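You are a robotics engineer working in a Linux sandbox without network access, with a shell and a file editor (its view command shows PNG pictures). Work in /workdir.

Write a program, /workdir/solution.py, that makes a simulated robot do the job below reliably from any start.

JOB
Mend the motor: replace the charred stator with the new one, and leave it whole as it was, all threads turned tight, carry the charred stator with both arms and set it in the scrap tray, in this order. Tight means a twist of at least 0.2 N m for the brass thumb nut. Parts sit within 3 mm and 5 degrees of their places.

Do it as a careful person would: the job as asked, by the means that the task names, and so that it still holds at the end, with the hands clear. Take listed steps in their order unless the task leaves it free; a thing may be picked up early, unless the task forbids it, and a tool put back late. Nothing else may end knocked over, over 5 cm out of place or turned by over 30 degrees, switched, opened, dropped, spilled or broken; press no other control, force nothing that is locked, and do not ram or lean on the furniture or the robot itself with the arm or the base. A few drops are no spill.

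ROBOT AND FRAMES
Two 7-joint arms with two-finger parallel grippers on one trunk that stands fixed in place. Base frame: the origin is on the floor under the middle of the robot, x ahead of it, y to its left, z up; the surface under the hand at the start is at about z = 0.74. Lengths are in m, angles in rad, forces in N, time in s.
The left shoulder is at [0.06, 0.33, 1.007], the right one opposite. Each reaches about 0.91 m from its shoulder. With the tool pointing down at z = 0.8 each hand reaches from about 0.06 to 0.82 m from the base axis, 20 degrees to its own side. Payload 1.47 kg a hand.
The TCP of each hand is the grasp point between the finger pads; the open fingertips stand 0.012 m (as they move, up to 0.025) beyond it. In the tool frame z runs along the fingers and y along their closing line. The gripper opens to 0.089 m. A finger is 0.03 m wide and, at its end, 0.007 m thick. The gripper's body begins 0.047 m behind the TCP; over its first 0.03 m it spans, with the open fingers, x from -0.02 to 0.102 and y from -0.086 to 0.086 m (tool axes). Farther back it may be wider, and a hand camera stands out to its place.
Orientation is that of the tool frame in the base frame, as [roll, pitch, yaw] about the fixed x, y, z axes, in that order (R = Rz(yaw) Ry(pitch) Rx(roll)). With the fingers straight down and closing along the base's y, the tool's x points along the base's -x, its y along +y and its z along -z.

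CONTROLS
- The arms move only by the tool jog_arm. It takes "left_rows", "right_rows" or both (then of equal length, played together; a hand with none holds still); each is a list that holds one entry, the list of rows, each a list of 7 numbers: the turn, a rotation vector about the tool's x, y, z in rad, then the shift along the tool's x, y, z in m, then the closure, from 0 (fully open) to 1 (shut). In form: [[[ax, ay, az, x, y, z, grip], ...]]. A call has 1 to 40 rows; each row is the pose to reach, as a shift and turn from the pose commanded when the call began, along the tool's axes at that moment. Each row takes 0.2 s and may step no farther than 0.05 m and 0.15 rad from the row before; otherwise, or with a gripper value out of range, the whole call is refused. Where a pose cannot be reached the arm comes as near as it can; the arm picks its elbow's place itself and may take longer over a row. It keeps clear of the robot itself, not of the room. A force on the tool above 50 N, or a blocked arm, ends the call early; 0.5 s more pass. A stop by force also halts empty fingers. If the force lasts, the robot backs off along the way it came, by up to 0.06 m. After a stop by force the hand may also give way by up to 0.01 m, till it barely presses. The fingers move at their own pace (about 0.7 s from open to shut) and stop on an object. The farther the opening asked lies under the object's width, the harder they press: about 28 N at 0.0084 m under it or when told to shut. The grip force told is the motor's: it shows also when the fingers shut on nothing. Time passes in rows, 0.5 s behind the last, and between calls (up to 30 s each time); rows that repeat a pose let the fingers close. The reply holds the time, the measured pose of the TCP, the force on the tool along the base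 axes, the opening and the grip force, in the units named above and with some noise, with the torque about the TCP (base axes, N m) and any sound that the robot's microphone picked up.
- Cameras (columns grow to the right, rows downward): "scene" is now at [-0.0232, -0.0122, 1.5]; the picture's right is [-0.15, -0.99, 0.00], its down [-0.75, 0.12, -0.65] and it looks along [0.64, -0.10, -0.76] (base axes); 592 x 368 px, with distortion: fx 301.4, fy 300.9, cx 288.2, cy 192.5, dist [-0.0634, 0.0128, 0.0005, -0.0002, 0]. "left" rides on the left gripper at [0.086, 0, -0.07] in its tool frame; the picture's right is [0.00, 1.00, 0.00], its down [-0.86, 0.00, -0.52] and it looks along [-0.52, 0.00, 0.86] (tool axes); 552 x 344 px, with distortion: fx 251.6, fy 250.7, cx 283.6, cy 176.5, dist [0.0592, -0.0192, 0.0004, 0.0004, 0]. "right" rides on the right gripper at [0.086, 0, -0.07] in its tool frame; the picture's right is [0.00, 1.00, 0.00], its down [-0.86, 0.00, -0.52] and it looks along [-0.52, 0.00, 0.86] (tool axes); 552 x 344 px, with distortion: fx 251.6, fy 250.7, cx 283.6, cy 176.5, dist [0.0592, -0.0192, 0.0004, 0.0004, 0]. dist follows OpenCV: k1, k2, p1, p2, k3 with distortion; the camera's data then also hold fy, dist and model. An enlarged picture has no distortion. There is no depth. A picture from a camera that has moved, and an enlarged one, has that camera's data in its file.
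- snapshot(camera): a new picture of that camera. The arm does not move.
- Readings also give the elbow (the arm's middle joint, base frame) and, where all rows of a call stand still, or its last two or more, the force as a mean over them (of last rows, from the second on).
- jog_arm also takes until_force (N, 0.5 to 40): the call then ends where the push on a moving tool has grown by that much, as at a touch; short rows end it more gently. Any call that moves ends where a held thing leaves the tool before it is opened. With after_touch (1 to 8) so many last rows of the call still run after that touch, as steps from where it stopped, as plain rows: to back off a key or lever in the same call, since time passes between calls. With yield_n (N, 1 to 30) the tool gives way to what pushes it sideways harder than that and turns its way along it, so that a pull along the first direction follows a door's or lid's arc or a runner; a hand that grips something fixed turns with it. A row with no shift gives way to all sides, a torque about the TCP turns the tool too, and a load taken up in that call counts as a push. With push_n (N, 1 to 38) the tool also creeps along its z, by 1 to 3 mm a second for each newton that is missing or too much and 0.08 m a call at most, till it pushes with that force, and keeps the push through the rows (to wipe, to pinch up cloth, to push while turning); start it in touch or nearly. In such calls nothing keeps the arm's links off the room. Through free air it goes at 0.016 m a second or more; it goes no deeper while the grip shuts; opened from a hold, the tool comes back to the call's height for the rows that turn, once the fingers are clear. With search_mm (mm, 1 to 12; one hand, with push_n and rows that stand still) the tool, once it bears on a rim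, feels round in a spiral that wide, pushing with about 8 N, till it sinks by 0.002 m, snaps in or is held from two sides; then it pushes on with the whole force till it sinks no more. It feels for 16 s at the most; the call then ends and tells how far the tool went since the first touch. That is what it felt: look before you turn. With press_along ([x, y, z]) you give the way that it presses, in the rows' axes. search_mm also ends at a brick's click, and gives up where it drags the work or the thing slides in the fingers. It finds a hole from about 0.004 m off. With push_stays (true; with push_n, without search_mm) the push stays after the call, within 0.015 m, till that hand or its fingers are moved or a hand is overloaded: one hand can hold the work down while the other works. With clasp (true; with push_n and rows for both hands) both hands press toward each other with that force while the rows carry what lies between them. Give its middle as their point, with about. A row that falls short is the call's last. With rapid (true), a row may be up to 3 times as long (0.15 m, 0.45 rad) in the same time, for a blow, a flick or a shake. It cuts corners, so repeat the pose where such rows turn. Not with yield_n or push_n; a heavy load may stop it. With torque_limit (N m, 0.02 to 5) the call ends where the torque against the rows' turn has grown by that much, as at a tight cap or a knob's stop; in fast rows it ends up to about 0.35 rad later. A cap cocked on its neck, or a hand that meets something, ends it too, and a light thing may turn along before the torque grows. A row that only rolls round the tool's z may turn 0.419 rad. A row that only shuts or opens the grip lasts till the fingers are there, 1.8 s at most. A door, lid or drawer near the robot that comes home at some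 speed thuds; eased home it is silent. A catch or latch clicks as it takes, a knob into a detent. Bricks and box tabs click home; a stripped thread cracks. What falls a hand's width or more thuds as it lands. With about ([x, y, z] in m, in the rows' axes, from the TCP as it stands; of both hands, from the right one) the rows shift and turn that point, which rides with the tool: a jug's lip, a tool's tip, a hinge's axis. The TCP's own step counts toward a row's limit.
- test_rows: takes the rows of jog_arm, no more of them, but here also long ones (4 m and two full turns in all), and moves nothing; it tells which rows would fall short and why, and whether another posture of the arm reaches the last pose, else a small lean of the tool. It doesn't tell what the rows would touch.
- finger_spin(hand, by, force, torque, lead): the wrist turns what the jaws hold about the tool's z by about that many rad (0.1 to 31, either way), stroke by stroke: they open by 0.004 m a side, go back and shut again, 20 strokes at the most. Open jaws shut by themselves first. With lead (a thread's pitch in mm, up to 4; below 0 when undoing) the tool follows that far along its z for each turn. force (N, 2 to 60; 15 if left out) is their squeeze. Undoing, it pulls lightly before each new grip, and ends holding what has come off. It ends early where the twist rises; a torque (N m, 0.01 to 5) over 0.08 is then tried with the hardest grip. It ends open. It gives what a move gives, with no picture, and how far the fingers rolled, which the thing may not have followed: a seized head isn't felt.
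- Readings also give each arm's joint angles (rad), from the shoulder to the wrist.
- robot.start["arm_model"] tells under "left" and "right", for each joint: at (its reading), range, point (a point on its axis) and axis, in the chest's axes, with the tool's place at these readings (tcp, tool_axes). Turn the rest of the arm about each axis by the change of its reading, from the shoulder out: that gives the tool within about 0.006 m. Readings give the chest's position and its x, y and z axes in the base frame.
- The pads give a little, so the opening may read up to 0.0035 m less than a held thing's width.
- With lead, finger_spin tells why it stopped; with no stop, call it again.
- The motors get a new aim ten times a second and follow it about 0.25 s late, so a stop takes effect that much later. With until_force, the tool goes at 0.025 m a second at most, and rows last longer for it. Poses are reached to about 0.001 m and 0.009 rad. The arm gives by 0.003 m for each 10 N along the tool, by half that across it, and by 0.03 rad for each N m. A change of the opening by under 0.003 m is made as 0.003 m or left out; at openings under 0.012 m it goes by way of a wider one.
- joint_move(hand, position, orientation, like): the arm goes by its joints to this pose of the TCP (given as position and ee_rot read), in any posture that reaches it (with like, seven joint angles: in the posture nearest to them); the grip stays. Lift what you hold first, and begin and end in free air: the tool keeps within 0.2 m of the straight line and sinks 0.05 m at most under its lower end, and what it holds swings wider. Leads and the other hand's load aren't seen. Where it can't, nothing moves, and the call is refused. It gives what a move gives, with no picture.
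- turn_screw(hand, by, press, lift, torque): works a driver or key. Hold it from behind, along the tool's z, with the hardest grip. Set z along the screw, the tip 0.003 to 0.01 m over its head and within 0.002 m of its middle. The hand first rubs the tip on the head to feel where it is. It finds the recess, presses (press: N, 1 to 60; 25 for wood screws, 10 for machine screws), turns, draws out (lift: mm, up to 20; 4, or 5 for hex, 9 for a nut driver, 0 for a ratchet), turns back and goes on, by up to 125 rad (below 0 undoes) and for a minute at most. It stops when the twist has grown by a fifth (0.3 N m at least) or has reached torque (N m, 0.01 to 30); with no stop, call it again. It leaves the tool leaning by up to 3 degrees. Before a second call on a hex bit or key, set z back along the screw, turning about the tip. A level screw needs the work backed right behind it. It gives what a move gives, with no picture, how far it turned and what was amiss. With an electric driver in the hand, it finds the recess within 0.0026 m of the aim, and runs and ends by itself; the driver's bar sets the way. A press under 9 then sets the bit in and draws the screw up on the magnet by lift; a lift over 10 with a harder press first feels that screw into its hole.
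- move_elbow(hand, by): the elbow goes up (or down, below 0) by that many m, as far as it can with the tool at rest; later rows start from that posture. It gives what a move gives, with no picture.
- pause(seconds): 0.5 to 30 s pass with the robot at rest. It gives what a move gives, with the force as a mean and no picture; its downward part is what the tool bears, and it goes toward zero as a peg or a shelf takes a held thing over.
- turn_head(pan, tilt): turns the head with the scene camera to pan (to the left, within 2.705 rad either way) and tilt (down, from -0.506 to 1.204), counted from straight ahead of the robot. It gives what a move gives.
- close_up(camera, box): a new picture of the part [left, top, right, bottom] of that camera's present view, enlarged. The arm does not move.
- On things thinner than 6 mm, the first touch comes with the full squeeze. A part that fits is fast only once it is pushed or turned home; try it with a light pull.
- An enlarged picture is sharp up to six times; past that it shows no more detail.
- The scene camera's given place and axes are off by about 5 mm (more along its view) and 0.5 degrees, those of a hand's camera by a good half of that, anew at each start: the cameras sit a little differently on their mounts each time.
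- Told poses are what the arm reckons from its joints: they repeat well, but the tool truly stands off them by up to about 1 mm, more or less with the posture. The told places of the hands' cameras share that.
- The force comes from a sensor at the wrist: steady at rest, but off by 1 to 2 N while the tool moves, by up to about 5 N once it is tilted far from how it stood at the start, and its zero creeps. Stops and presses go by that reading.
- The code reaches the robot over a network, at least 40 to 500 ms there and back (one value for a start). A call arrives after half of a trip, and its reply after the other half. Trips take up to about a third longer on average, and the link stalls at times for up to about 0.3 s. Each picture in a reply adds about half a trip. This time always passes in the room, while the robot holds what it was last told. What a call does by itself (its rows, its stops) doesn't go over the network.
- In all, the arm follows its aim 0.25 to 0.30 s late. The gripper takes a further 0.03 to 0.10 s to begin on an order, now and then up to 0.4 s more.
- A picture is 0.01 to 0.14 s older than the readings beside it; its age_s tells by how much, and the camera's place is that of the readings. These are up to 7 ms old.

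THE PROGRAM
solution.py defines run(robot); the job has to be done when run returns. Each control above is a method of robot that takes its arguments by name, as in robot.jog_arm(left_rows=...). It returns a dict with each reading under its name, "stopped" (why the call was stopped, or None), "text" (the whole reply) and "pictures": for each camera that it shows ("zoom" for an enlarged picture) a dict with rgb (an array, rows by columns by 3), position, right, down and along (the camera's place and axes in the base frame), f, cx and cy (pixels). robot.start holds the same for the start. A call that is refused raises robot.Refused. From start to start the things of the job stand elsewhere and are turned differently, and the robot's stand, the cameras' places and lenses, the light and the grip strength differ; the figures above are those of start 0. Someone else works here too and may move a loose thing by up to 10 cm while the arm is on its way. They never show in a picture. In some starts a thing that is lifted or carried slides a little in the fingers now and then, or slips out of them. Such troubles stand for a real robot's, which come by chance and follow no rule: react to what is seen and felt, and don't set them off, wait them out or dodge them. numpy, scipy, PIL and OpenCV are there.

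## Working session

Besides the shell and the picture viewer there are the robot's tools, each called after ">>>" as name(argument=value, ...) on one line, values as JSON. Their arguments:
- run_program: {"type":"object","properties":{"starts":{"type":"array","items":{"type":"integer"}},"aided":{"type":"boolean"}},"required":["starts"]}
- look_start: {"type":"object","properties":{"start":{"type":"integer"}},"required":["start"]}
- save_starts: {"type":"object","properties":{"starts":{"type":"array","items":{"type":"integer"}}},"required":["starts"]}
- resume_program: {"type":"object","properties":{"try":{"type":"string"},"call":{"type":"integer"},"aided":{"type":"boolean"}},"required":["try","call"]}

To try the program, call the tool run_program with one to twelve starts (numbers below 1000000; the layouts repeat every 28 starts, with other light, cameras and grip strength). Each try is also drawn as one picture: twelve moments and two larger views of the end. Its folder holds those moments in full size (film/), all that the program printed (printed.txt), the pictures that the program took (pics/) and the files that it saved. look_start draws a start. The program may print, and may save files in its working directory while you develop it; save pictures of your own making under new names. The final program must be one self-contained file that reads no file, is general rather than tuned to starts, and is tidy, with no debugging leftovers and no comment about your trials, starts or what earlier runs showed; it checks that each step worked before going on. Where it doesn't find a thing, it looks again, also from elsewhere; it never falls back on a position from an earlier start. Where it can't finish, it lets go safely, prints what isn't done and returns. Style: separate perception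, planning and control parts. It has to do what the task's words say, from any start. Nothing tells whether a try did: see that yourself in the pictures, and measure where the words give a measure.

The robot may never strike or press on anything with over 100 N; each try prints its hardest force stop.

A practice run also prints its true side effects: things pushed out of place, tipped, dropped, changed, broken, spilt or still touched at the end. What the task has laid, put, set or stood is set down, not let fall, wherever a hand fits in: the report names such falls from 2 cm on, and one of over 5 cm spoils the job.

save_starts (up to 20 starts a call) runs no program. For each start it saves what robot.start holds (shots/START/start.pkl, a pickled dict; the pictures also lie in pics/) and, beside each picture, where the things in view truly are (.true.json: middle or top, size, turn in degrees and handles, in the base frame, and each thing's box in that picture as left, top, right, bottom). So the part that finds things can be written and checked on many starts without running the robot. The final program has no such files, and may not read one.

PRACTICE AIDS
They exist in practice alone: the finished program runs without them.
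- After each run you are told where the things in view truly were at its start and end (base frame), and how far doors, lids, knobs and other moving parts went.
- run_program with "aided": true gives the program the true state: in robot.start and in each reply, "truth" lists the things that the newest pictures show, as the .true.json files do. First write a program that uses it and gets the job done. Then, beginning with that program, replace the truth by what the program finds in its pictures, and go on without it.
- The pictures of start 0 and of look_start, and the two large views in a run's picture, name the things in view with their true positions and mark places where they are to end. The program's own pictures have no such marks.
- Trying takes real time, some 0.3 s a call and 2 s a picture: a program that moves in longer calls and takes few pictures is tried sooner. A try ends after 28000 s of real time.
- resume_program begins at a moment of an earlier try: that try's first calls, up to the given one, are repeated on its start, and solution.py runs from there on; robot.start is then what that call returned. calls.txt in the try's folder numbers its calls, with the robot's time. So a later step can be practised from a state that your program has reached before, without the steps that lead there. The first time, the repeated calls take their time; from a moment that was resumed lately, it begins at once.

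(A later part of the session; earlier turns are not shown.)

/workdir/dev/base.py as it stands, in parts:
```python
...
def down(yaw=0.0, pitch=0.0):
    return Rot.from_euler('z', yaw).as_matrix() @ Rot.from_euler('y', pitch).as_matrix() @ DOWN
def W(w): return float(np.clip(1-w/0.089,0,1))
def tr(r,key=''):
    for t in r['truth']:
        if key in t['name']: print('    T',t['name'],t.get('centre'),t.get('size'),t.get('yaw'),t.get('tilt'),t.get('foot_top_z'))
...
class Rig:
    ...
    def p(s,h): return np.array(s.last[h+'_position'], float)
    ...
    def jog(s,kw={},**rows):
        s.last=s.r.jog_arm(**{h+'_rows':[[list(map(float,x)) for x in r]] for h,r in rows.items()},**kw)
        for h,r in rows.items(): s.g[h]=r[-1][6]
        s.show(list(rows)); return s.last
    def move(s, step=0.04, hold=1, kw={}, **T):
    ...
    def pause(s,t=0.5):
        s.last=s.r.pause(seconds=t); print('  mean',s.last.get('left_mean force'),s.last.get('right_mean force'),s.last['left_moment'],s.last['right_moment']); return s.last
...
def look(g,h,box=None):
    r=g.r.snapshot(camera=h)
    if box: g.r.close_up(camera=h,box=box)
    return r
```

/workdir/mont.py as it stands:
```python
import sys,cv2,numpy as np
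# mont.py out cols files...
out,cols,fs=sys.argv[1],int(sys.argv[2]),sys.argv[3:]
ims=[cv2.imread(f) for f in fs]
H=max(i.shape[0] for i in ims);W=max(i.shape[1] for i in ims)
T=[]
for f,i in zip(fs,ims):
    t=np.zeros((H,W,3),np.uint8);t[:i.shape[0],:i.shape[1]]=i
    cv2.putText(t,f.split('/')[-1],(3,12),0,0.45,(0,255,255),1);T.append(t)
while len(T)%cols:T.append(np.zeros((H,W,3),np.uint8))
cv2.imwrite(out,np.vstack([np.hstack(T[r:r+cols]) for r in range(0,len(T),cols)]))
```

>>> run_program(starts=[12], aided=true)

```text
start 12: the program ran to its end; ended at 31 s after 23 calls; force stops 0; side effects: mr new is still touched; picture: runs/009_start12/film.png
truly, at the start (base frame, m): new stator middle [0.548, -0.226, 0.814], turned -65.0 degrees; maroon top cover middle [0.605, 0.02, 0.811], turned -90.0 degrees; brass thumb nut middle [0.692, 0.02, 0.811], turned -90.0 degrees; brass thumb nut middle [0.561, 0.096, 0.811], turned -90.0 degrees; brass thumb nut middle [0.561, -0.056, 0.811], turned -90.0 degrees; charred stator middle [0.605, 0.02, 0.805], turned -90.0 degrees; scrap top [0.611, 0.408, 0.744], turned -117.0 degrees; round stator block middle [0.548, -0.226, 0.755], turned -65.0 degrees; maroon motor housing middle [0.605, 0.02, 0.775], turned -90.0 degrees; scrap tray middle [0.611, 0.408, 0.757], turned -117.0 degrees
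truly, at the end (base frame, m): new stator middle [0.546, -0.226, 0.873], turned -65.0 degrees; maroon top cover middle [0.605, 0.02, 0.811], turned -90.0 degrees; brass thumb nut middle [0.692, 0.02, 0.811], turned -90.0 degrees; brass thumb nut middle [0.561, 0.096, 0.811], turned -90.0 degrees; brass thumb nut middle [0.561, -0.056, 0.811], turned -90.0 degrees; charred stator middle [0.605, 0.02, 0.805], turned -90.0 degrees; round stator block middle [0.548, -0.226, 0.755], turned -65.0 degrees; maroon motor housing middle [0.605, 0.02, 0.775], turned -90.0 degrees; motor leaflet middle [0.825, -0.083, 0.873], turned -89.0 degrees; round stator block middle [0.67, -0.464, 0.755], turned -102.0 degrees
[ 0.548      -0.24367767  0.87167767] [ 0.548      -0.2135      0.83165064]
l t 2.3 at [0.5004, 0.0994, 0.9993] [-3.141, 0.0, -3.14] F [0.1, -0.3, 0.2] M [0.05, 0.02, 0.0] w 0.0396 0.1 J7 -2.724  
r t 2.3 at [0.5001, -0.4009, 0.9998] [3.14, 0.0, 3.14] F [-0.2, -0.4, 0.0] M [0.06, -0.02, -0.01] w 0.0396 0.1 J7 -3.063  
r t 7.8 at [0.5481, -0.3076, 0.975] [3.138, 0.789, -1.578] F [0.3, 0.1, -0.1] M [0.0, 0.05, 0.07] w 0.0396 0.0 J7 0.99  
[-0.127, 0.194, -0.171, 1.908, 0.792, 1.403, 0.99] [0.1649, -0.3518, 1.2851]
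l t 13.9 at [0.5478, -0.1686, 0.9502] [3.138, 0.525, 1.566] F [0.6, 0.8, -0.7] M [-0.16, 0.07, -0.04] w 0.0396 0.1 J7 1.838  
[0.984, 0.606, -0.4, 1.422, 0.798, 0.944, 1.838] [0.1911, 0.169, 1.2199]
l t 15.7 at [0.5484, -0.1883, 0.8741] [-3.138, 0.52, 1.578] F [0.9, 0.3, -0.1] M [-0.05, 0.1, -0.06] w 0.0396 0.0 J7 1.789  
r t 15.7 at [0.5479, -0.2797, 0.9068] [-3.14, 0.78, -1.571] F [0.2, 0.1, -0.3] M [0.02, 0.03, 0.06] w 0.0396 0.0 J7 0.904  
0.02 every row is in reach
0.01 every row is in reach
0.005 every row is in reach
0 every row is in reach
-0.004 every row is in reach
-0.008 every row is in reach
l t 19.1 at [0.5497, -0.2127, 0.8366] [3.14, 0.529, 1.567] F [0.2, 4.0, 6.0] M [-0.04, 0.11, -0.07] w 0.04 0.9 J7 1.782  
r t 21.2 at [0.5478, -0.2431, 0.8721] [3.14, 0.789, -1.574] F [0.1, 0.2, -0.4] M [0.03, 0.02, 0.04] w 0.0396 0.1 J7 0.873  
l t 22.4 at [0.5491, -0.2134, 0.8365] [3.135, 0.522, 1.567] F [-0.1, 5.7, 11.2] M [0.01, 0.26, -0.13] w 0.0407 2.2 J7 1.789  
r t 22.4 at [0.5482, -0.2441, 0.8715] [-3.14, 0.78, -1.564] F [0.4, 0.2, -0.5] M [0.04, 0.05, 0.08] w 0.0396 0.0 J7 0.873  
l t 25.0 at [0.5489, -0.2143, 0.8377] [3.135, 0.527, 1.568] F [0.9, 3.6, 11.1] M [-0.08, 0.2, -0.05] w 0.0147 26.0 J7 1.789  
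r t 25.0 at [0.5485, -0.2437, 0.8716] [3.141, 0.78, -1.564] F [-1.6, 0.2, -0.1] M [0.02, 0.08, 0.1] w 0.0147 25.9 J7 0.874  
  mean [1.1, 3.38, 11.09] [-1.92, 0.16, -0.3] [-0.06, 0.22, -0.05] [0.03, 0.09, 0.11]
l t 29.1 at [0.547, -0.2147, 0.8965] [-3.141, 0.518, 1.571] F [3.1, 0.2, -1.3] M [-0.07, 0.11, 0.01] w 0.0147 26.1 J7 1.88  
r t 29.1 at [0.5463, -0.2435, 0.9398] [3.133, 0.775, -1.569] F [-2.4, 0.8, -16.4] M [-0.22, 0.09, 0.04] w 0.0147 26.0 J7 1.009  
  mean [3.17, 0.13, -1.54] [-2.44, 0.7, -16.22] [-0.07, 0.13, -0.01] [-0.23, 0.08, 0.06]
    T new stator [0.546, -0.226, 0.873] [0.152, 0.152, 0.12] -65.0 0 [0.812, 0.934]
```

```bash
cd /workdir; P=$(ls -d runs/* | tail -1); echo $P; cat $P/printed.txt | cut -c1-300 | head -16; python3 mont.py pics/a.png 3 $(ls $P/pics/*.png | tail -n +4)
```

```text
runs/009_start12
[ 0.548      -0.24367767  0.87167767] [ 0.548      -0.2135      0.83165064]
l t 2.3 at [0.5004, 0.0994, 0.9993] [-3.141, 0.0, -3.14] F [0.1, -0.3, 0.2] M [0.05, 0.02, 0.0] w 0.0396 0.1 J7 -2.724  
r t 2.3 at [0.5001, -0.4009, 0.9998] [3.14, 0.0, 3.14] F [-0.2, -0.4, 0.0] M [0.06, -0.02, -0.01] w 0.0396 0.1 J7 -3.063  
r t 7.8 at [0.5481, -0.3076, 0.975] [3.138, 0.789, -1.578] F [0.3, 0.1, -0.1] M [0.0, 0.05, 0.07] w 0.0396 0.0 J7 0.99  
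[-0.127, 0.194, -0.171, 1.908, 0.792, 1.403, 0.99] [0.1649, -0.3518, 1.2851]
l t 13.9 at [0.5478, -0.1686, 0.9502] [3.138, 0.525, 1.566] F [0.6, 0.8, -0.7] M [-0.16, 0.07, -0.04] w 0.0396 0.1 J7 1.838  
[0.984, 0.606, -0.4, 1.422, 0.798, 0.944, 1.838] [0.1911, 0.169, 1.2199]
l t 15.7 at [0.5484, -0.1883, 0.8741] [-3.138, 0.52, 1.578] F [0.9, 0.3, -0.1] M [-0.05, 0.1, -0.06] w 0.0396 0.0 J7 1.789  
r t 15.7 at [0.5479, -0.2797, 0.9068] [-3.14, 0.78, -1.571] F [0.2, 0.1, -0.3] M [0.02, 0.03, 0.06] w 0.0396 0.0 J7 0.904  
0.02 every row is in reach
0.01 every row is in reach
0.005 every row is in reach
0 every row is in reach
-0.004 every row is in reach
-0.008 every row is in reach
l t 19.1 at [0.5497, -0.2127, 0.8366] [3.14, 0.529, 1.567] F [0.2, 4.0, 6.0] M [-0.04, 0.11, -0.07] w 0.04 0.9 J7 1.782  
```

View /workdir/pics/a.png

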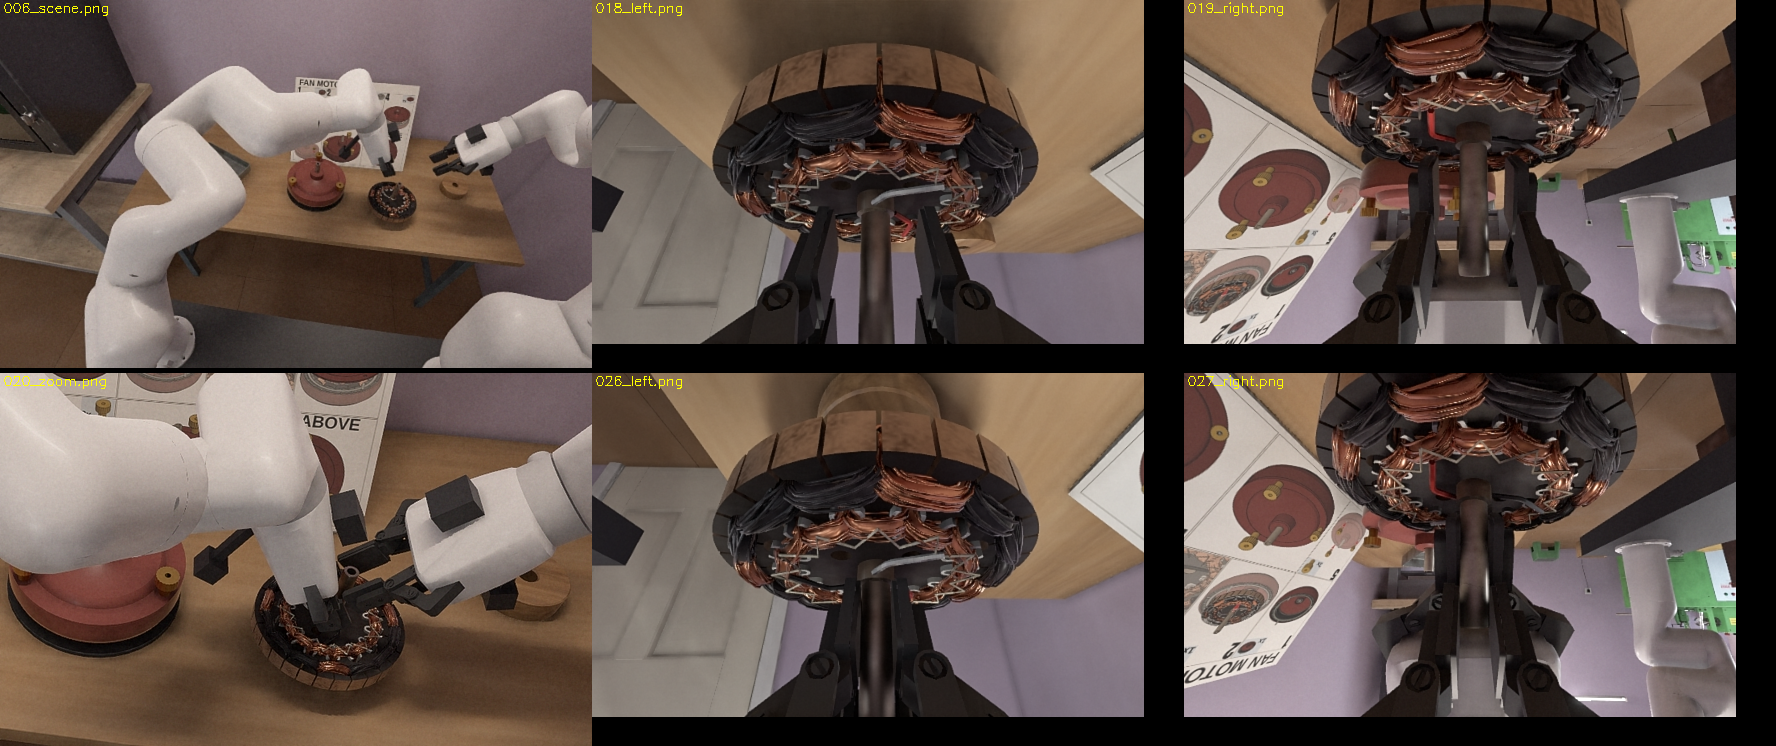

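```bash
cd /workdir; cat > dev/e8.py <<'E'
def both(g,u,step=0.02,**kw):
    u=np.array(u,float); return g.move(left=(g.p('left')+u,),right=(g.p('right')+u,),step=step,hold=0 if kw else 1,kw=kw)
def run(robot):
    g=Rig(robot)
    both(g,[-0.09,0,0.03]); both(g,[0,0.42,0]); both(g,[0.04,0,0]); g.pause()
    tr(look(g,'left'),'new')
    both(g,[0,0,-0.09]); both(g,[0,0,-0.02],0.001,until_force=5); both(g,[0,0,-0.002]); g.pause()
    g.jog(left=[[0,0,0,0,0,0,W(0.035)]],right=[[0,0,0,0,0,0,W(0.035)]])
    g.pause(2)
    tr(look(g,'left'),'new')
    g.jog(left=[[0,0,0,0,0,-0.02*k,W(0.035)] for k in (1,2,3,4)],right=[[0,0,0,0,0,-0.02*k,W(0.035)] for k in (1,2,3,4)])
    g.pause(10)
    tr(look(g,'left'),'new'); look(g,'right')
    robot.close_up(camera='scene',box=[180,150,340,270])
E
cat dev/base.py dev/e8.py > solution.py
```

```text
(no output)
```

>>> resume_program(try="009_start12", call=21, aided=true)

```text
start 12: the program ran to its end; ended at 68 s after 17 calls; force stops 0; side effects: none; picture: runs/010_start12/film.png
truly, at the start (base frame, m): new stator middle [0.548, -0.226, 0.814], turned -65.0 degrees; maroon top cover middle [0.605, 0.02, 0.811], turned -90.0 degrees; brass thumb nut middle [0.692, 0.02, 0.811], turned -90.0 degrees; brass thumb nut middle [0.561, 0.096, 0.811], turned -90.0 degrees; brass thumb nut middle [0.561, -0.056, 0.811], turned -90.0 degrees; charred stator middle [0.605, 0.02, 0.805], turned -90.0 degrees; scrap top [0.611, 0.408, 0.744], turned -117.0 degrees; round stator block middle [0.548, -0.226, 0.755], turned -65.0 degrees; maroon motor housing middle [0.605, 0.02, 0.775], turned -90.0 degrees; scrap tray middle [0.611, 0.408, 0.757], turned -117.0 degrees
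truly, at the end (base frame, m): new stator middle [0.496, 0.194, 0.8], turned -64.0 degrees; maroon top cover middle [0.605, 0.02, 0.811], turned -90.0 degrees; brass thumb nut middle [0.692, 0.02, 0.811], turned -90.0 degrees; brass thumb nut middle [0.561, 0.096, 0.811], turned -90.0 degrees; brass thumb nut middle [0.561, -0.056, 0.811], turned -90.0 degrees; charred stator middle [0.605, 0.02, 0.805], turned -90.0 degrees; scrap top [0.611, 0.408, 0.744], turned -117.0 degrees; maroon motor housing middle [0.605, 0.02, 0.775], turned -90.0 degrees; scrap tray middle [0.611, 0.408, 0.757], turned -117.0 degrees; round stator block middle [0.548, -0.226, 0.755], turned -65.0 degrees; motor leaflet middle [0.825, -0.083, 0.873], turned -89.0 degrees
 -1.0] M [-0.11, 0.11, -0.06] w 0.0147 25.9 J7 1.354  
r t 37.5 at [0.4569, 0.1754, 0.9698] [3.133, 0.77, -1.571] F [-0.9, 1.6, -16.6] M [-0.25, 0.09, 0.11] w 0.0147 26.6 J7 1.7  
l t 38.9 at [0.497, 0.205, 0.9255] [-3.14, 0.518, 1.573] F [2.7, -1.5, -1.0] M [-0.08, 0.15, -0.03] w 0.0147 26.4 J7 1.265  
r t 38.9 at [0.497, 0.1755, 0.9698] [3.133, 0.77, -1.569] F [-1.9, 2.8, -16.3] M [-0.29, 0.05, 0.09] w 0.0147 25.7 J7 1.714  
  mean [2.59, -1.55, -1.14] [-1.71, 2.84, -16.45] [-0.08, 0.13, -0.02] [-0.26, 0.04, 0.05]
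    T new stator [0.497, 0.194, 0.902] [0.152, 0.152, 0.12] -65.0 1 [0.841, 0.963]
l t 42.4 at [0.4972, 0.2054, 0.8358] [-3.138, 0.52, 1.574] F [2.7, 0.7, -1.7] M [-0.17, 0.11, -0.02] w 0.0147 26.1 J7 0.988  
r t 42.4 at [0.4974, 0.1757, 0.881] [3.133, 0.77, -1.571] F [-2.1, 0.5, -15.9] M [-0.26, 0.08, 0.09] w 0.0147 26.5 J7 1.531  
l t 46.5 at [0.4974, 0.2058, 0.8236] [-3.141, 0.522, 1.574] F [3.2, 0.3, -0.2] M [-0.13, 0.03, 0.0] w 0.0147 25.9 J7 0.937 stopped in row 17 (left hand): the force on the tool changed by as much as was asked; the commanded pose now l 
r t 46.5 at [0.4972, 0.176, 0.8688] [3.14, 0.771, -1.562] F [-2.3, 0.5, -11.3] M [-0.23, 0.07, 0.06] w 0.0147 25.9 J7 1.494 stopped in row 17 (left hand): the force on the tool changed by as much as was asked; the commanded pose now l 
l t 47.7 at [0.4976, 0.2063, 0.8238] [-3.138, 0.527, 1.576] F [3.2, 1.6, 3.6] M [-0.23, 0.21, -0.07] w 0.0147 26.0 J7 0.934  
r t 47.7 at [0.4977, 0.1769, 0.8691] [3.141, 0.777, -1.562] F [-3.7, -0.9, -9.1] M [-0.14, 0.2, 0.22] w 0.0147 25.8 J7 1.487  
  mean [3.31, 1.47, 3.54] [-3.95, -1.19, -8.77] [-0.18, 0.19, -0.04] [-0.19, 0.15, 0.19]
l t 51.1 at [0.4974, 0.2059, 0.8237] [-3.138, 0.525, 1.574] F [0.9, 0.8, -0.5] M [-0.14, 0.11, -0.06] w 0.0347 0.0 J7 0.934  
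r t 51.1 at [0.4977, 0.1765, 0.8695] [3.135, 0.773, -1.569] F [0.1, -0.1, 0.1] M [0.01, 0.02, 0.05] w 0.0347 0.0 J7 1.499  
  mean [0.82, 0.67, -0.49] [0.14, -0.01, 0.0] [-0.14, 0.12, -0.06] [0.03, 0.02, 0.04]
    T new stator [0.496, 0.194, 0.8] [0.152, 0.152, 0.12] -64.0 0 [0.74, 0.86]
l t 55.7 at [0.4968, 0.2457, 0.8915] [-3.14, 0.518, 1.574] F [0.4, 0.7, -0.2] M [-0.13, 0.04, -0.03] w 0.0347 0.1 J7 1.096  
r t 55.7 at [0.4994, 0.1202, 0.9229] [-3.138, 0.782, -1.562] F [0.4, 0.4, -0.8] M [0.04, 0.06, 0.08] w 0.0347 0.0 J7 1.473  
  mean [0.55, 0.77, -0.41] [0.22, 0.3, -0.63] [-0.16, 0.06, -0.04] [0.03, 0.03, 0.05]
    T new stator [0.496, 0.194, 0.8] [0.152, 0.152, 0.12] -64.0 0 [0.74, 0.86]
```

```bash
cd /workdir; P=$(ls -d runs/* | tail -1); echo $P; cat $P/printed.txt | cut -c1-200 | head -8; python3 mont.py pics/a.png 3 $(ls $P/pics/*.png | tail -n 5)
```

```text
runs/010_start12
l t 32.3 at [0.4571, -0.2144, 0.9262] [-3.14, 0.518, 1.573] F [3.6, -0.4, -1.9] M [-0.09, 0.13, 0.05] w 0.0147 26.0 J7 1.948  
r t 32.3 at [0.4567, -0.2436, 0.9697] [3.136, 0.775, -1.569] F [-2.9, 1.4, -15.7] M [-0.24, 0.09, -0.01] w 0.0147 26.0 J7 1.03  
l t 37.5 at [0.4573, 0.2052, 0.926] [3.141, 0.518, 1.569] F [2.1, -0.9, -1.0] M [-0.11, 0.11, -0.06] w 0.0147 25.9 J7 1.354  
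r t 37.5 at [0.4569, 0.1754, 0.9698] [3.133, 0.77, -1.571] F [-0.9, 1.6, -16.6] M [-0.25, 0.09, 0.11] w 0.0147 26.6 J7 1.7  
l t 38.9 at [0.497, 0.205, 0.9255] [-3.14, 0.518, 1.573] F [2.7, -1.5, -1.0] M [-0.08, 0.15, -0.03] w 0.0147 26.4 J7 1.265  
r t 38.9 at [0.497, 0.1755, 0.9698] [3.133, 0.77, -1.569] F [-1.9, 2.8, -16.3] M [-0.29, 0.05, 0.09] w 0.0147 25.7 J7 1.714  
  mean [2.59, -1.55, -1.14] [-1.71, 2.84, -16.45] [-0.08, 0.13, -0.02] [-0.26, 0.04, 0.05]
    T new stator [0.497, 0.194, 0.902] [0.152, 0.152, 0.12] -65.0 1 [0.841, 0.963]
```

View /workdir/pics/a.png

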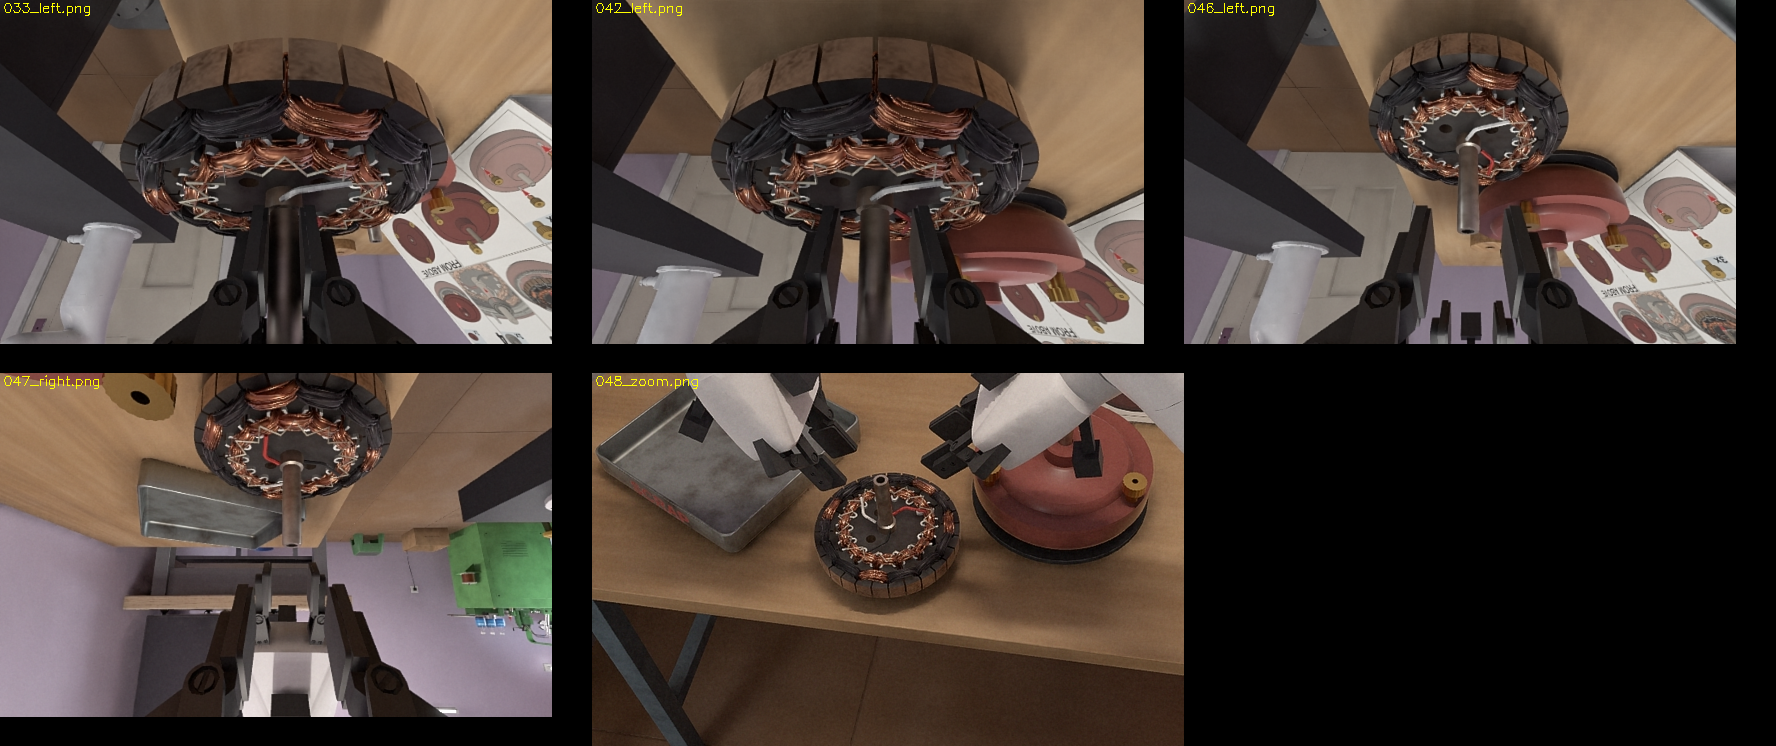

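```bash
cd /workdir; cat > dev/c1.py <<'E'
import pickle
def run(robot):
    g=Rig(robot)
    g.show=lambda h:0
    g.move(left=([0.27,0.36,1.02],down(0.8),0),right=([0.27,-0.42,1.02],down(-0.9),0),hold=0)
    robot.turn_head(pan=-0.08,tilt=0.86)
    r=robot.snapshot(camera='scene')
    z=robot.close_up(camera='scene',box=[90,80,510,300])
    pickle.dump((r,z),open('view.pkl','wb'))
E
cat dev/base.py dev/c1.py > solution.py
```

```text
(no output)
```

>>> run_program(starts=[0,1,2,3,4,5,6,7,8,9], aided=true)

```text
start 0: the program ran to its end; ended at 5 s after 4 calls; force stops 0; side effects: none; picture: runs/011_start0/film.png
truly, at the start (base frame, m): new stator middle [0.578, -0.356, 0.814], turned -82.0 degrees; maroon top cover middle [0.605, -0.08, 0.811], turned -90.0 degrees; brass thumb nut middle [0.693, -0.08, 0.811], turned -90.0 degrees; brass thumb nut middle [0.561, -0.004, 0.811], turned -90.0 degrees; brass thumb nut middle [0.561, -0.156, 0.811], turned -90.0 degrees; charred stator middle [0.605, -0.08, 0.805], turned -90.0 degrees; scrap top [0.59, 0.205, 0.744], turned -94.0 degrees; scrap tray middle [0.59, 0.205, 0.757], turned -94.0 degrees; maroon motor housing middle [0.605, -0.08, 0.775], turned -90.0 degrees; round stator block middle [0.578, -0.356, 0.755], turned -82.0 degrees
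truly, at the end (base frame, m): new stator middle [0.578, -0.356, 0.814], turned -82.0 degrees; maroon top cover middle [0.605, -0.08, 0.811], turned -90.0 degrees; brass thumb nut middle [0.693, -0.08, 0.811], turned -90.0 degrees; brass thumb nut middle [0.561, -0.004, 0.811], turned -90.0 degrees; brass thumb nut middle [0.561, -0.156, 0.811], turned -90.0 degrees; charred stator middle [0.605, -0.08, 0.805], turned -90.0 degrees; scrap top [0.59, 0.205, 0.744], turned -94.0 degrees; round stator block middle [0.578, -0.356, 0.755], turned -82.0 degrees; scrap tray middle [0.59, 0.205, 0.757], turned -94.0 degrees

start 1: the program ran to its end; ended at 4 s after 4 calls; force stops 0; side effects: none; picture: runs/011_start1/film.png
truly, at the start (base frame, m): new stator middle [0.542, -0.268, 0.814], turned -114.0 degrees; maroon top cover middle [0.655, -0.03, 0.811], turned -90.0 degrees; brass thumb nut middle [0.743, -0.03, 0.811], turned -90.0 degrees; brass thumb nut middle [0.611, 0.046, 0.811], turned -90.0 degrees; brass thumb nut middle [0.611, -0.106, 0.811], turned -90.0 degrees; charred stator middle [0.655, -0.03, 0.805], turned -90.0 degrees; scrap top [0.684, 0.278, 0.744], turned -121.0 degrees; round stator block middle [0.542, -0.268, 0.755], turned -114.0 degrees; maroon motor housing middle [0.655, -0.03, 0.775], turned -90.0 degrees
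truly, at the end (base frame, m): new stator middle [0.542, -0.268, 0.814], turned -114.0 degrees; maroon top cover middle [0.655, -0.03, 0.811], turned -90.0 degrees; brass thumb nut middle [0.743, -0.03, 0.811], turned -90.0 degrees; brass thumb nut middle [0.611, 0.046, 0.811], turned -90.0 degrees; brass thumb nut middle [0.611, -0.106, 0.811], turned -90.0 degrees; charred stator middle [0.655, -0.03, 0.805], turned -90.0 degrees; scrap top [0.684, 0.278, 0.744], turned -121.0 degrees; round stator block middle [0.542, -0.268, 0.755], turned -114.0 degrees

start 2: the program ran to its end; ended at 4 s after 4 calls; force stops 0; side effects: none; picture: runs/011_start2/film.png
truly, at the start (base frame, m): new stator middle [0.577, -0.348, 0.814], turned -60.0 degrees; maroon top cover middle [0.655, -0.13, 0.811], turned -90.0 degrees; brass thumb nut middle [0.743, -0.13, 0.811], turned -90.0 degrees; brass thumb nut middle [0.611, -0.054, 0.811], turned -90.0 degrees; brass thumb nut middle [0.611, -0.206, 0.811], turned -90.0 degrees; charred stator middle [0.655, -0.13, 0.805], turned -90.0 degrees; scrap top [0.738, 0.144, 0.744], turned -95.0 degrees; round stator block middle [0.577, -0.348, 0.755], turned -60.0 degrees; maroon motor housing middle [0.655, -0.13, 0.775], turned -90.0 degrees
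truly, at the end (base frame, m): new stator middle [0.577, -0.348, 0.814], turned -60.0 degrees; maroon top cover middle [0.655, -0.13, 0.811], turned -90.0 degrees; brass thumb nut middle [0.743, -0.13, 0.811], turned -90.0 degrees; brass thumb nut middle [0.611, -0.054, 0.811], turned -90.0 degrees; brass thumb nut middle [0.611, -0.206, 0.811], turned -90.0 degrees; charred stator middle [0.655, -0.13, 0.805], turned -90.0 degrees; scrap top [0.738, 0.144, 0.744], turned -95.0 degrees; round stator block middle [0.577, -0.348, 0.755], turned -60.0 degrees

start 3: the program ran to its end; ended at 5 s after 4 calls; force stops 0; side effects: none; picture: runs/011_start3/film.png
truly, at the start (base frame, m): new stator middle [0.718, -0.428, 0.814], turned -92.0 degrees; maroon top cover middle [0.705, -0.13, 0.811], turned -90.0 degrees; brass thumb nut middle [0.793, -0.13, 0.811], turned -90.0 degrees; brass thumb nut middle [0.661, -0.054, 0.811], turned -90.0 degrees; brass thumb nut middle [0.661, -0.206, 0.811], turned -90.0 degrees; charred stator middle [0.705, -0.13, 0.805], turned -90.0 degrees; scrap top [0.769, 0.155, 0.744], turned -105.0 degrees; maroon motor housing middle [0.705, -0.13, 0.775], turned -90.0 degrees; scrap tray middle [0.769, 0.155, 0.757], turned -105.0 degrees
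truly, at the end (base frame, m): new stator middle [0.718, -0.428, 0.814], turned -92.0 degrees; maroon top cover middle [0.705, -0.13, 0.811], turned -90.0 degrees; brass thumb nut middle [0.793, -0.13, 0.811], turned -90.0 degrees; brass thumb nut middle [0.661, -0.054, 0.811], turned -90.0 degrees; brass thumb nut middle [0.661, -0.206, 0.811], turned -90.0 degrees; charred stator middle [0.705, -0.13, 0.805], turned -90.0 degrees; scrap top [0.769, 0.155, 0.744], turned -105.0 degrees

start 4: the program ran to its end; ended at 3 s after 4 calls; force stops 0; side effects: none; picture: runs/011_start4/film.png
truly, at the start (base frame, m): new stator middle [0.643, -0.343, 0.814], turned -117.0 degrees; maroon top cover middle [0.655, -0.08, 0.811], turned -90.0 degrees; brass thumb nut middle [0.743, -0.08, 0.811], turned -90.0 degrees; brass thumb nut middle [0.611, -0.004, 0.811], turned -90.0 degrees; brass thumb nut middle [0.611, -0.156, 0.811], turned -90.0 degrees; charred stator middle [0.655, -0.08, 0.805], turned -90.0 degrees; scrap top [0.706, 0.334, 0.744], turned -80.0 degrees; round stator block middle [0.643, -0.343, 0.755], turned -117.0 degrees; maroon motor housing middle [0.655, -0.08, 0.775], turned -90.0 degrees; scrap tray middle [0.706, 0.334, 0.757], turned -80.0 degrees
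truly, at the end (base frame, m): new stator middle [0.643, -0.343, 0.814], turned -117.0 degrees; maroon top cover middle [0.655, -0.08, 0.811], turned -90.0 degrees; brass thumb nut middle [0.743, -0.08, 0.811], turned -90.0 degrees; brass thumb nut middle [0.611, -0.004, 0.811], turned -90.0 degrees; brass thumb nut middle [0.611, -0.156, 0.811], turned -90.0 degrees; charred stator middle [0.655, -0.08, 0.805], turned -90.0 degrees; scrap top [0.706, 0.334, 0.744], turned -80.0 degrees

start 5: the program ran to its end; ended at 6 s after 4 calls; force stops 0; side effects: none; picture: runs/011_start5/film.png
truly, at the start (base frame, m): new stator middle [0.556, -0.326, 0.814], turned -100.0 degrees; maroon top cover middle [0.655, -0.08, 0.811], turned -90.0 degrees; brass thumb nut middle [0.742, -0.08, 0.811], turned -90.0 degrees; brass thumb nut middle [0.611, -0.004, 0.811], turned -90.0 degrees; brass thumb nut middle [0.611, -0.156, 0.811], turned -90.0 degrees; charred stator middle [0.655, -0.08, 0.805], turned -90.0 degrees; scrap top [0.739, 0.292, 0.744], turned -104.0 degrees; round stator block middle [0.556, -0.326, 0.755], turned -100.0 degrees; maroon motor housing middle [0.655, -0.08, 0.775], turned -90.0 degrees; scrap tray middle [0.739, 0.292, 0.757], turned -104.0 degrees
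truly, at the end (base frame, m): new stator middle [0.556, -0.326, 0.814], turned -100.0 degrees; maroon top cover middle [0.655, -0.08, 0.811], turned -90.0 degrees; brass thumb nut middle [0.742, -0.08, 0.811], turned -90.0 degrees; brass thumb nut middle [0.611, -0.004, 0.811], turned -90.0 degrees; brass thumb nut middle [0.611, -0.156, 0.811], turned -90.0 degrees; charred stator middle [0.655, -0.08, 0.805], turned -90.0 degrees; scrap top [0.739, 0.292, 0.744], turned -104.0 degrees; round stator block middle [0.556, -0.326, 0.755], turned -100.0 degrees
truly, parts that move: drying oven timer dial turns from 0 (shut) to 270 (open) degrees: 0 at the start, 0 to 0 on the way, 0 at the end

start 6: the program ran to its end; ended at 4 s after 4 calls; force stops 0; side effects: none; picture: runs/011_start6/film.png
truly, at the start (base frame, m): new stator middle [0.514, -0.34, 0.814], turned -72.0 degrees; maroon top cover middle [0.605, -0.13, 0.811], turned -90.0 degrees; brass thumb nut middle [0.693, -0.13, 0.811], turned -90.0 degrees; brass thumb nut middle [0.561, -0.054, 0.811], turned -90.0 degrees; brass thumb nut middle [0.561, -0.206, 0.811], turned -90.0 degrees; charred stator middle [0.605, -0.13, 0.805], turned -90.0 degrees; scrap top [0.64, 0.237, 0.744], turned -71.0 degrees; scrap tray middle [0.64, 0.237, 0.757], turned -71.0 degrees; maroon motor housing middle [0.605, -0.13, 0.775], turned -90.0 degrees
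truly, at the end (base frame, m): new stator middle [0.514, -0.34, 0.814], turned -72.0 degrees; maroon top cover middle [0.605, -0.13, 0.811], turned -90.0 degrees; brass thumb nut middle [0.693, -0.13, 0.811], turned -90.0 degrees; brass thumb nut middle [0.561, -0.054, 0.811], turned -90.0 degrees; brass thumb nut middle [0.561, -0.206, 0.811], turned -90.0 degrees; charred stator middle [0.605, -0.13, 0.805], turned -90.0 degrees; scrap top [0.64, 0.237, 0.744], turned -71.0 degrees

start 7: the program ran to its end; ended at 4 s after 4 calls; force stops 0; side effects: none; picture: runs/011_start7/film.png
truly, at the start (base frame, m): new stator middle [0.648, -0.247, 0.814], turned -73.0 degrees; maroon top cover middle [0.705, -0.03, 0.811], turned -90.0 degrees; brass thumb nut middle [0.793, -0.03, 0.811], turned -90.0 degrees; brass thumb nut middle [0.661, 0.046, 0.811], turned -90.0 degrees; brass thumb nut middle [0.661, -0.106, 0.811], turned -90.0 degrees; charred stator middle [0.705, -0.03, 0.805], turned -90.0 degrees; scrap top [0.734, 0.317, 0.744], turned -103.0 degrees; round stator block middle [0.648, -0.247, 0.755], turned -73.0 degrees; maroon motor housing middle [0.705, -0.03, 0.775], turned -90.0 degrees
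truly, at the end (base frame, m): new stator middle [0.648, -0.247, 0.814], turned -73.0 degrees; maroon top cover middle [0.705, -0.03, 0.811], turned -90.0 degrees; brass thumb nut middle [0.793, -0.03, 0.811], turned -90.0 degrees; brass thumb nut middle [0.661, 0.046, 0.811], turned -90.0 degrees; brass thumb nut middle [0.661, -0.106, 0.811], turned -90.0 degrees; charred stator middle [0.705, -0.03, 0.805], turned -90.0 degrees; scrap top [0.734, 0.317, 0.744], turned -103.0 degrees

start 8: the program ran to its end; ended at 6 s after 4 calls; force stops 0; side effects: none; picture: runs/011_start8/film.png
truly, at the start (base frame, m): new stator middle [0.604, -0.247, 0.814], turned -104.0 degrees; maroon top cover middle [0.655, -0.03, 0.811], turned -90.0 degrees; brass thumb nut middle [0.743, -0.03, 0.811], turned -90.0 degrees; brass thumb nut middle [0.611, 0.046, 0.811], turned -90.0 degrees; brass thumb nut middle [0.611, -0.106, 0.811], turned -90.0 degrees; charred stator middle [0.655, -0.03, 0.805], turned -90.0 degrees; scrap top [0.68, 0.403, 0.744], turned -91.0 degrees; round stator block middle [0.604, -0.247, 0.755], turned -104.0 degrees; maroon motor housing middle [0.655, -0.03, 0.775], turned -90.0 degrees; scrap tray middle [0.68, 0.403, 0.757], turned -91.0 degrees
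truly, at the end (base frame, m): new stator middle [0.604, -0.247, 0.814], turned -104.0 degrees; maroon top cover middle [0.655, -0.03, 0.811], turned -90.0 degrees; brass thumb nut middle [0.743, -0.03, 0.811], turned -90.0 degrees; brass thumb nut middle [0.611, 0.046, 0.811], turned -90.0 degrees; brass thumb nut middle [0.611, -0.106, 0.811], turned -90.0 degrees; charred stator middle [0.655, -0.03, 0.805], turned -90.0 degrees; scrap top [0.68, 0.403, 0.744], turned -91.0 degrees

start 9: the program ran to its end; ended at 5 s after 4 calls; force stops 0; side effects: none; picture: runs/011_start9/film.png
truly, at the start (base frame, m): new stator middle [0.68, -0.38, 0.814], turned -75.0 degrees; maroon top cover middle [0.705, -0.13, 0.811], turned -90.0 degrees; brass thumb nut middle [0.793, -0.13, 0.811], turned -90.0 degrees; brass thumb nut middle [0.661, -0.054, 0.811], turned -90.0 degrees; brass thumb nut middle [0.661, -0.206, 0.811], turned -90.0 degrees; charred stator middle [0.705, -0.13, 0.805], turned -90.0 degrees; scrap top [0.685, 0.182, 0.744], turned -74.0 degrees
truly, at the end (base frame, m): new stator middle [0.68, -0.38, 0.814], turned -75.0 degrees; maroon top cover middle [0.705, -0.13, 0.811], turned -90.0 degrees; brass thumb nut middle [0.793, -0.13, 0.811], turned -90.0 degrees; brass thumb nut middle [0.661, -0.054, 0.811], turned -90.0 degrees; brass thumb nut middle [0.661, -0.206, 0.811], turned -90.0 degrees; charred stator middle [0.705, -0.13, 0.805], turned -90.0 degrees; scrap top [0.685, 0.182, 0.744], turned -74.0 degrees
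```

```bash
cd /workdir; P=$(ls -d runs/* | tail -1); ls $P $P/*/ | head -40
```

```text
runs/011_start9:
calls.txt
film
film.png
pics
printed.txt
solution.py
view.pkl

runs/011_start9/film/:
00_0s.png
01_0s.png
02_0s.png
03_4s.png
04_4s.png
05_4s.png
06_4s.png
07_4s.png
08_4s.png
09_5s.png
10_5s.png
11_5s.png

runs/011_start9/pics/:
000_left.json
000_left.png
000_right.json
000_right.png
000_scene.json
000_scene.png
003_scene.json
003_scene.png
004_zoom.json
004_zoom.png
```

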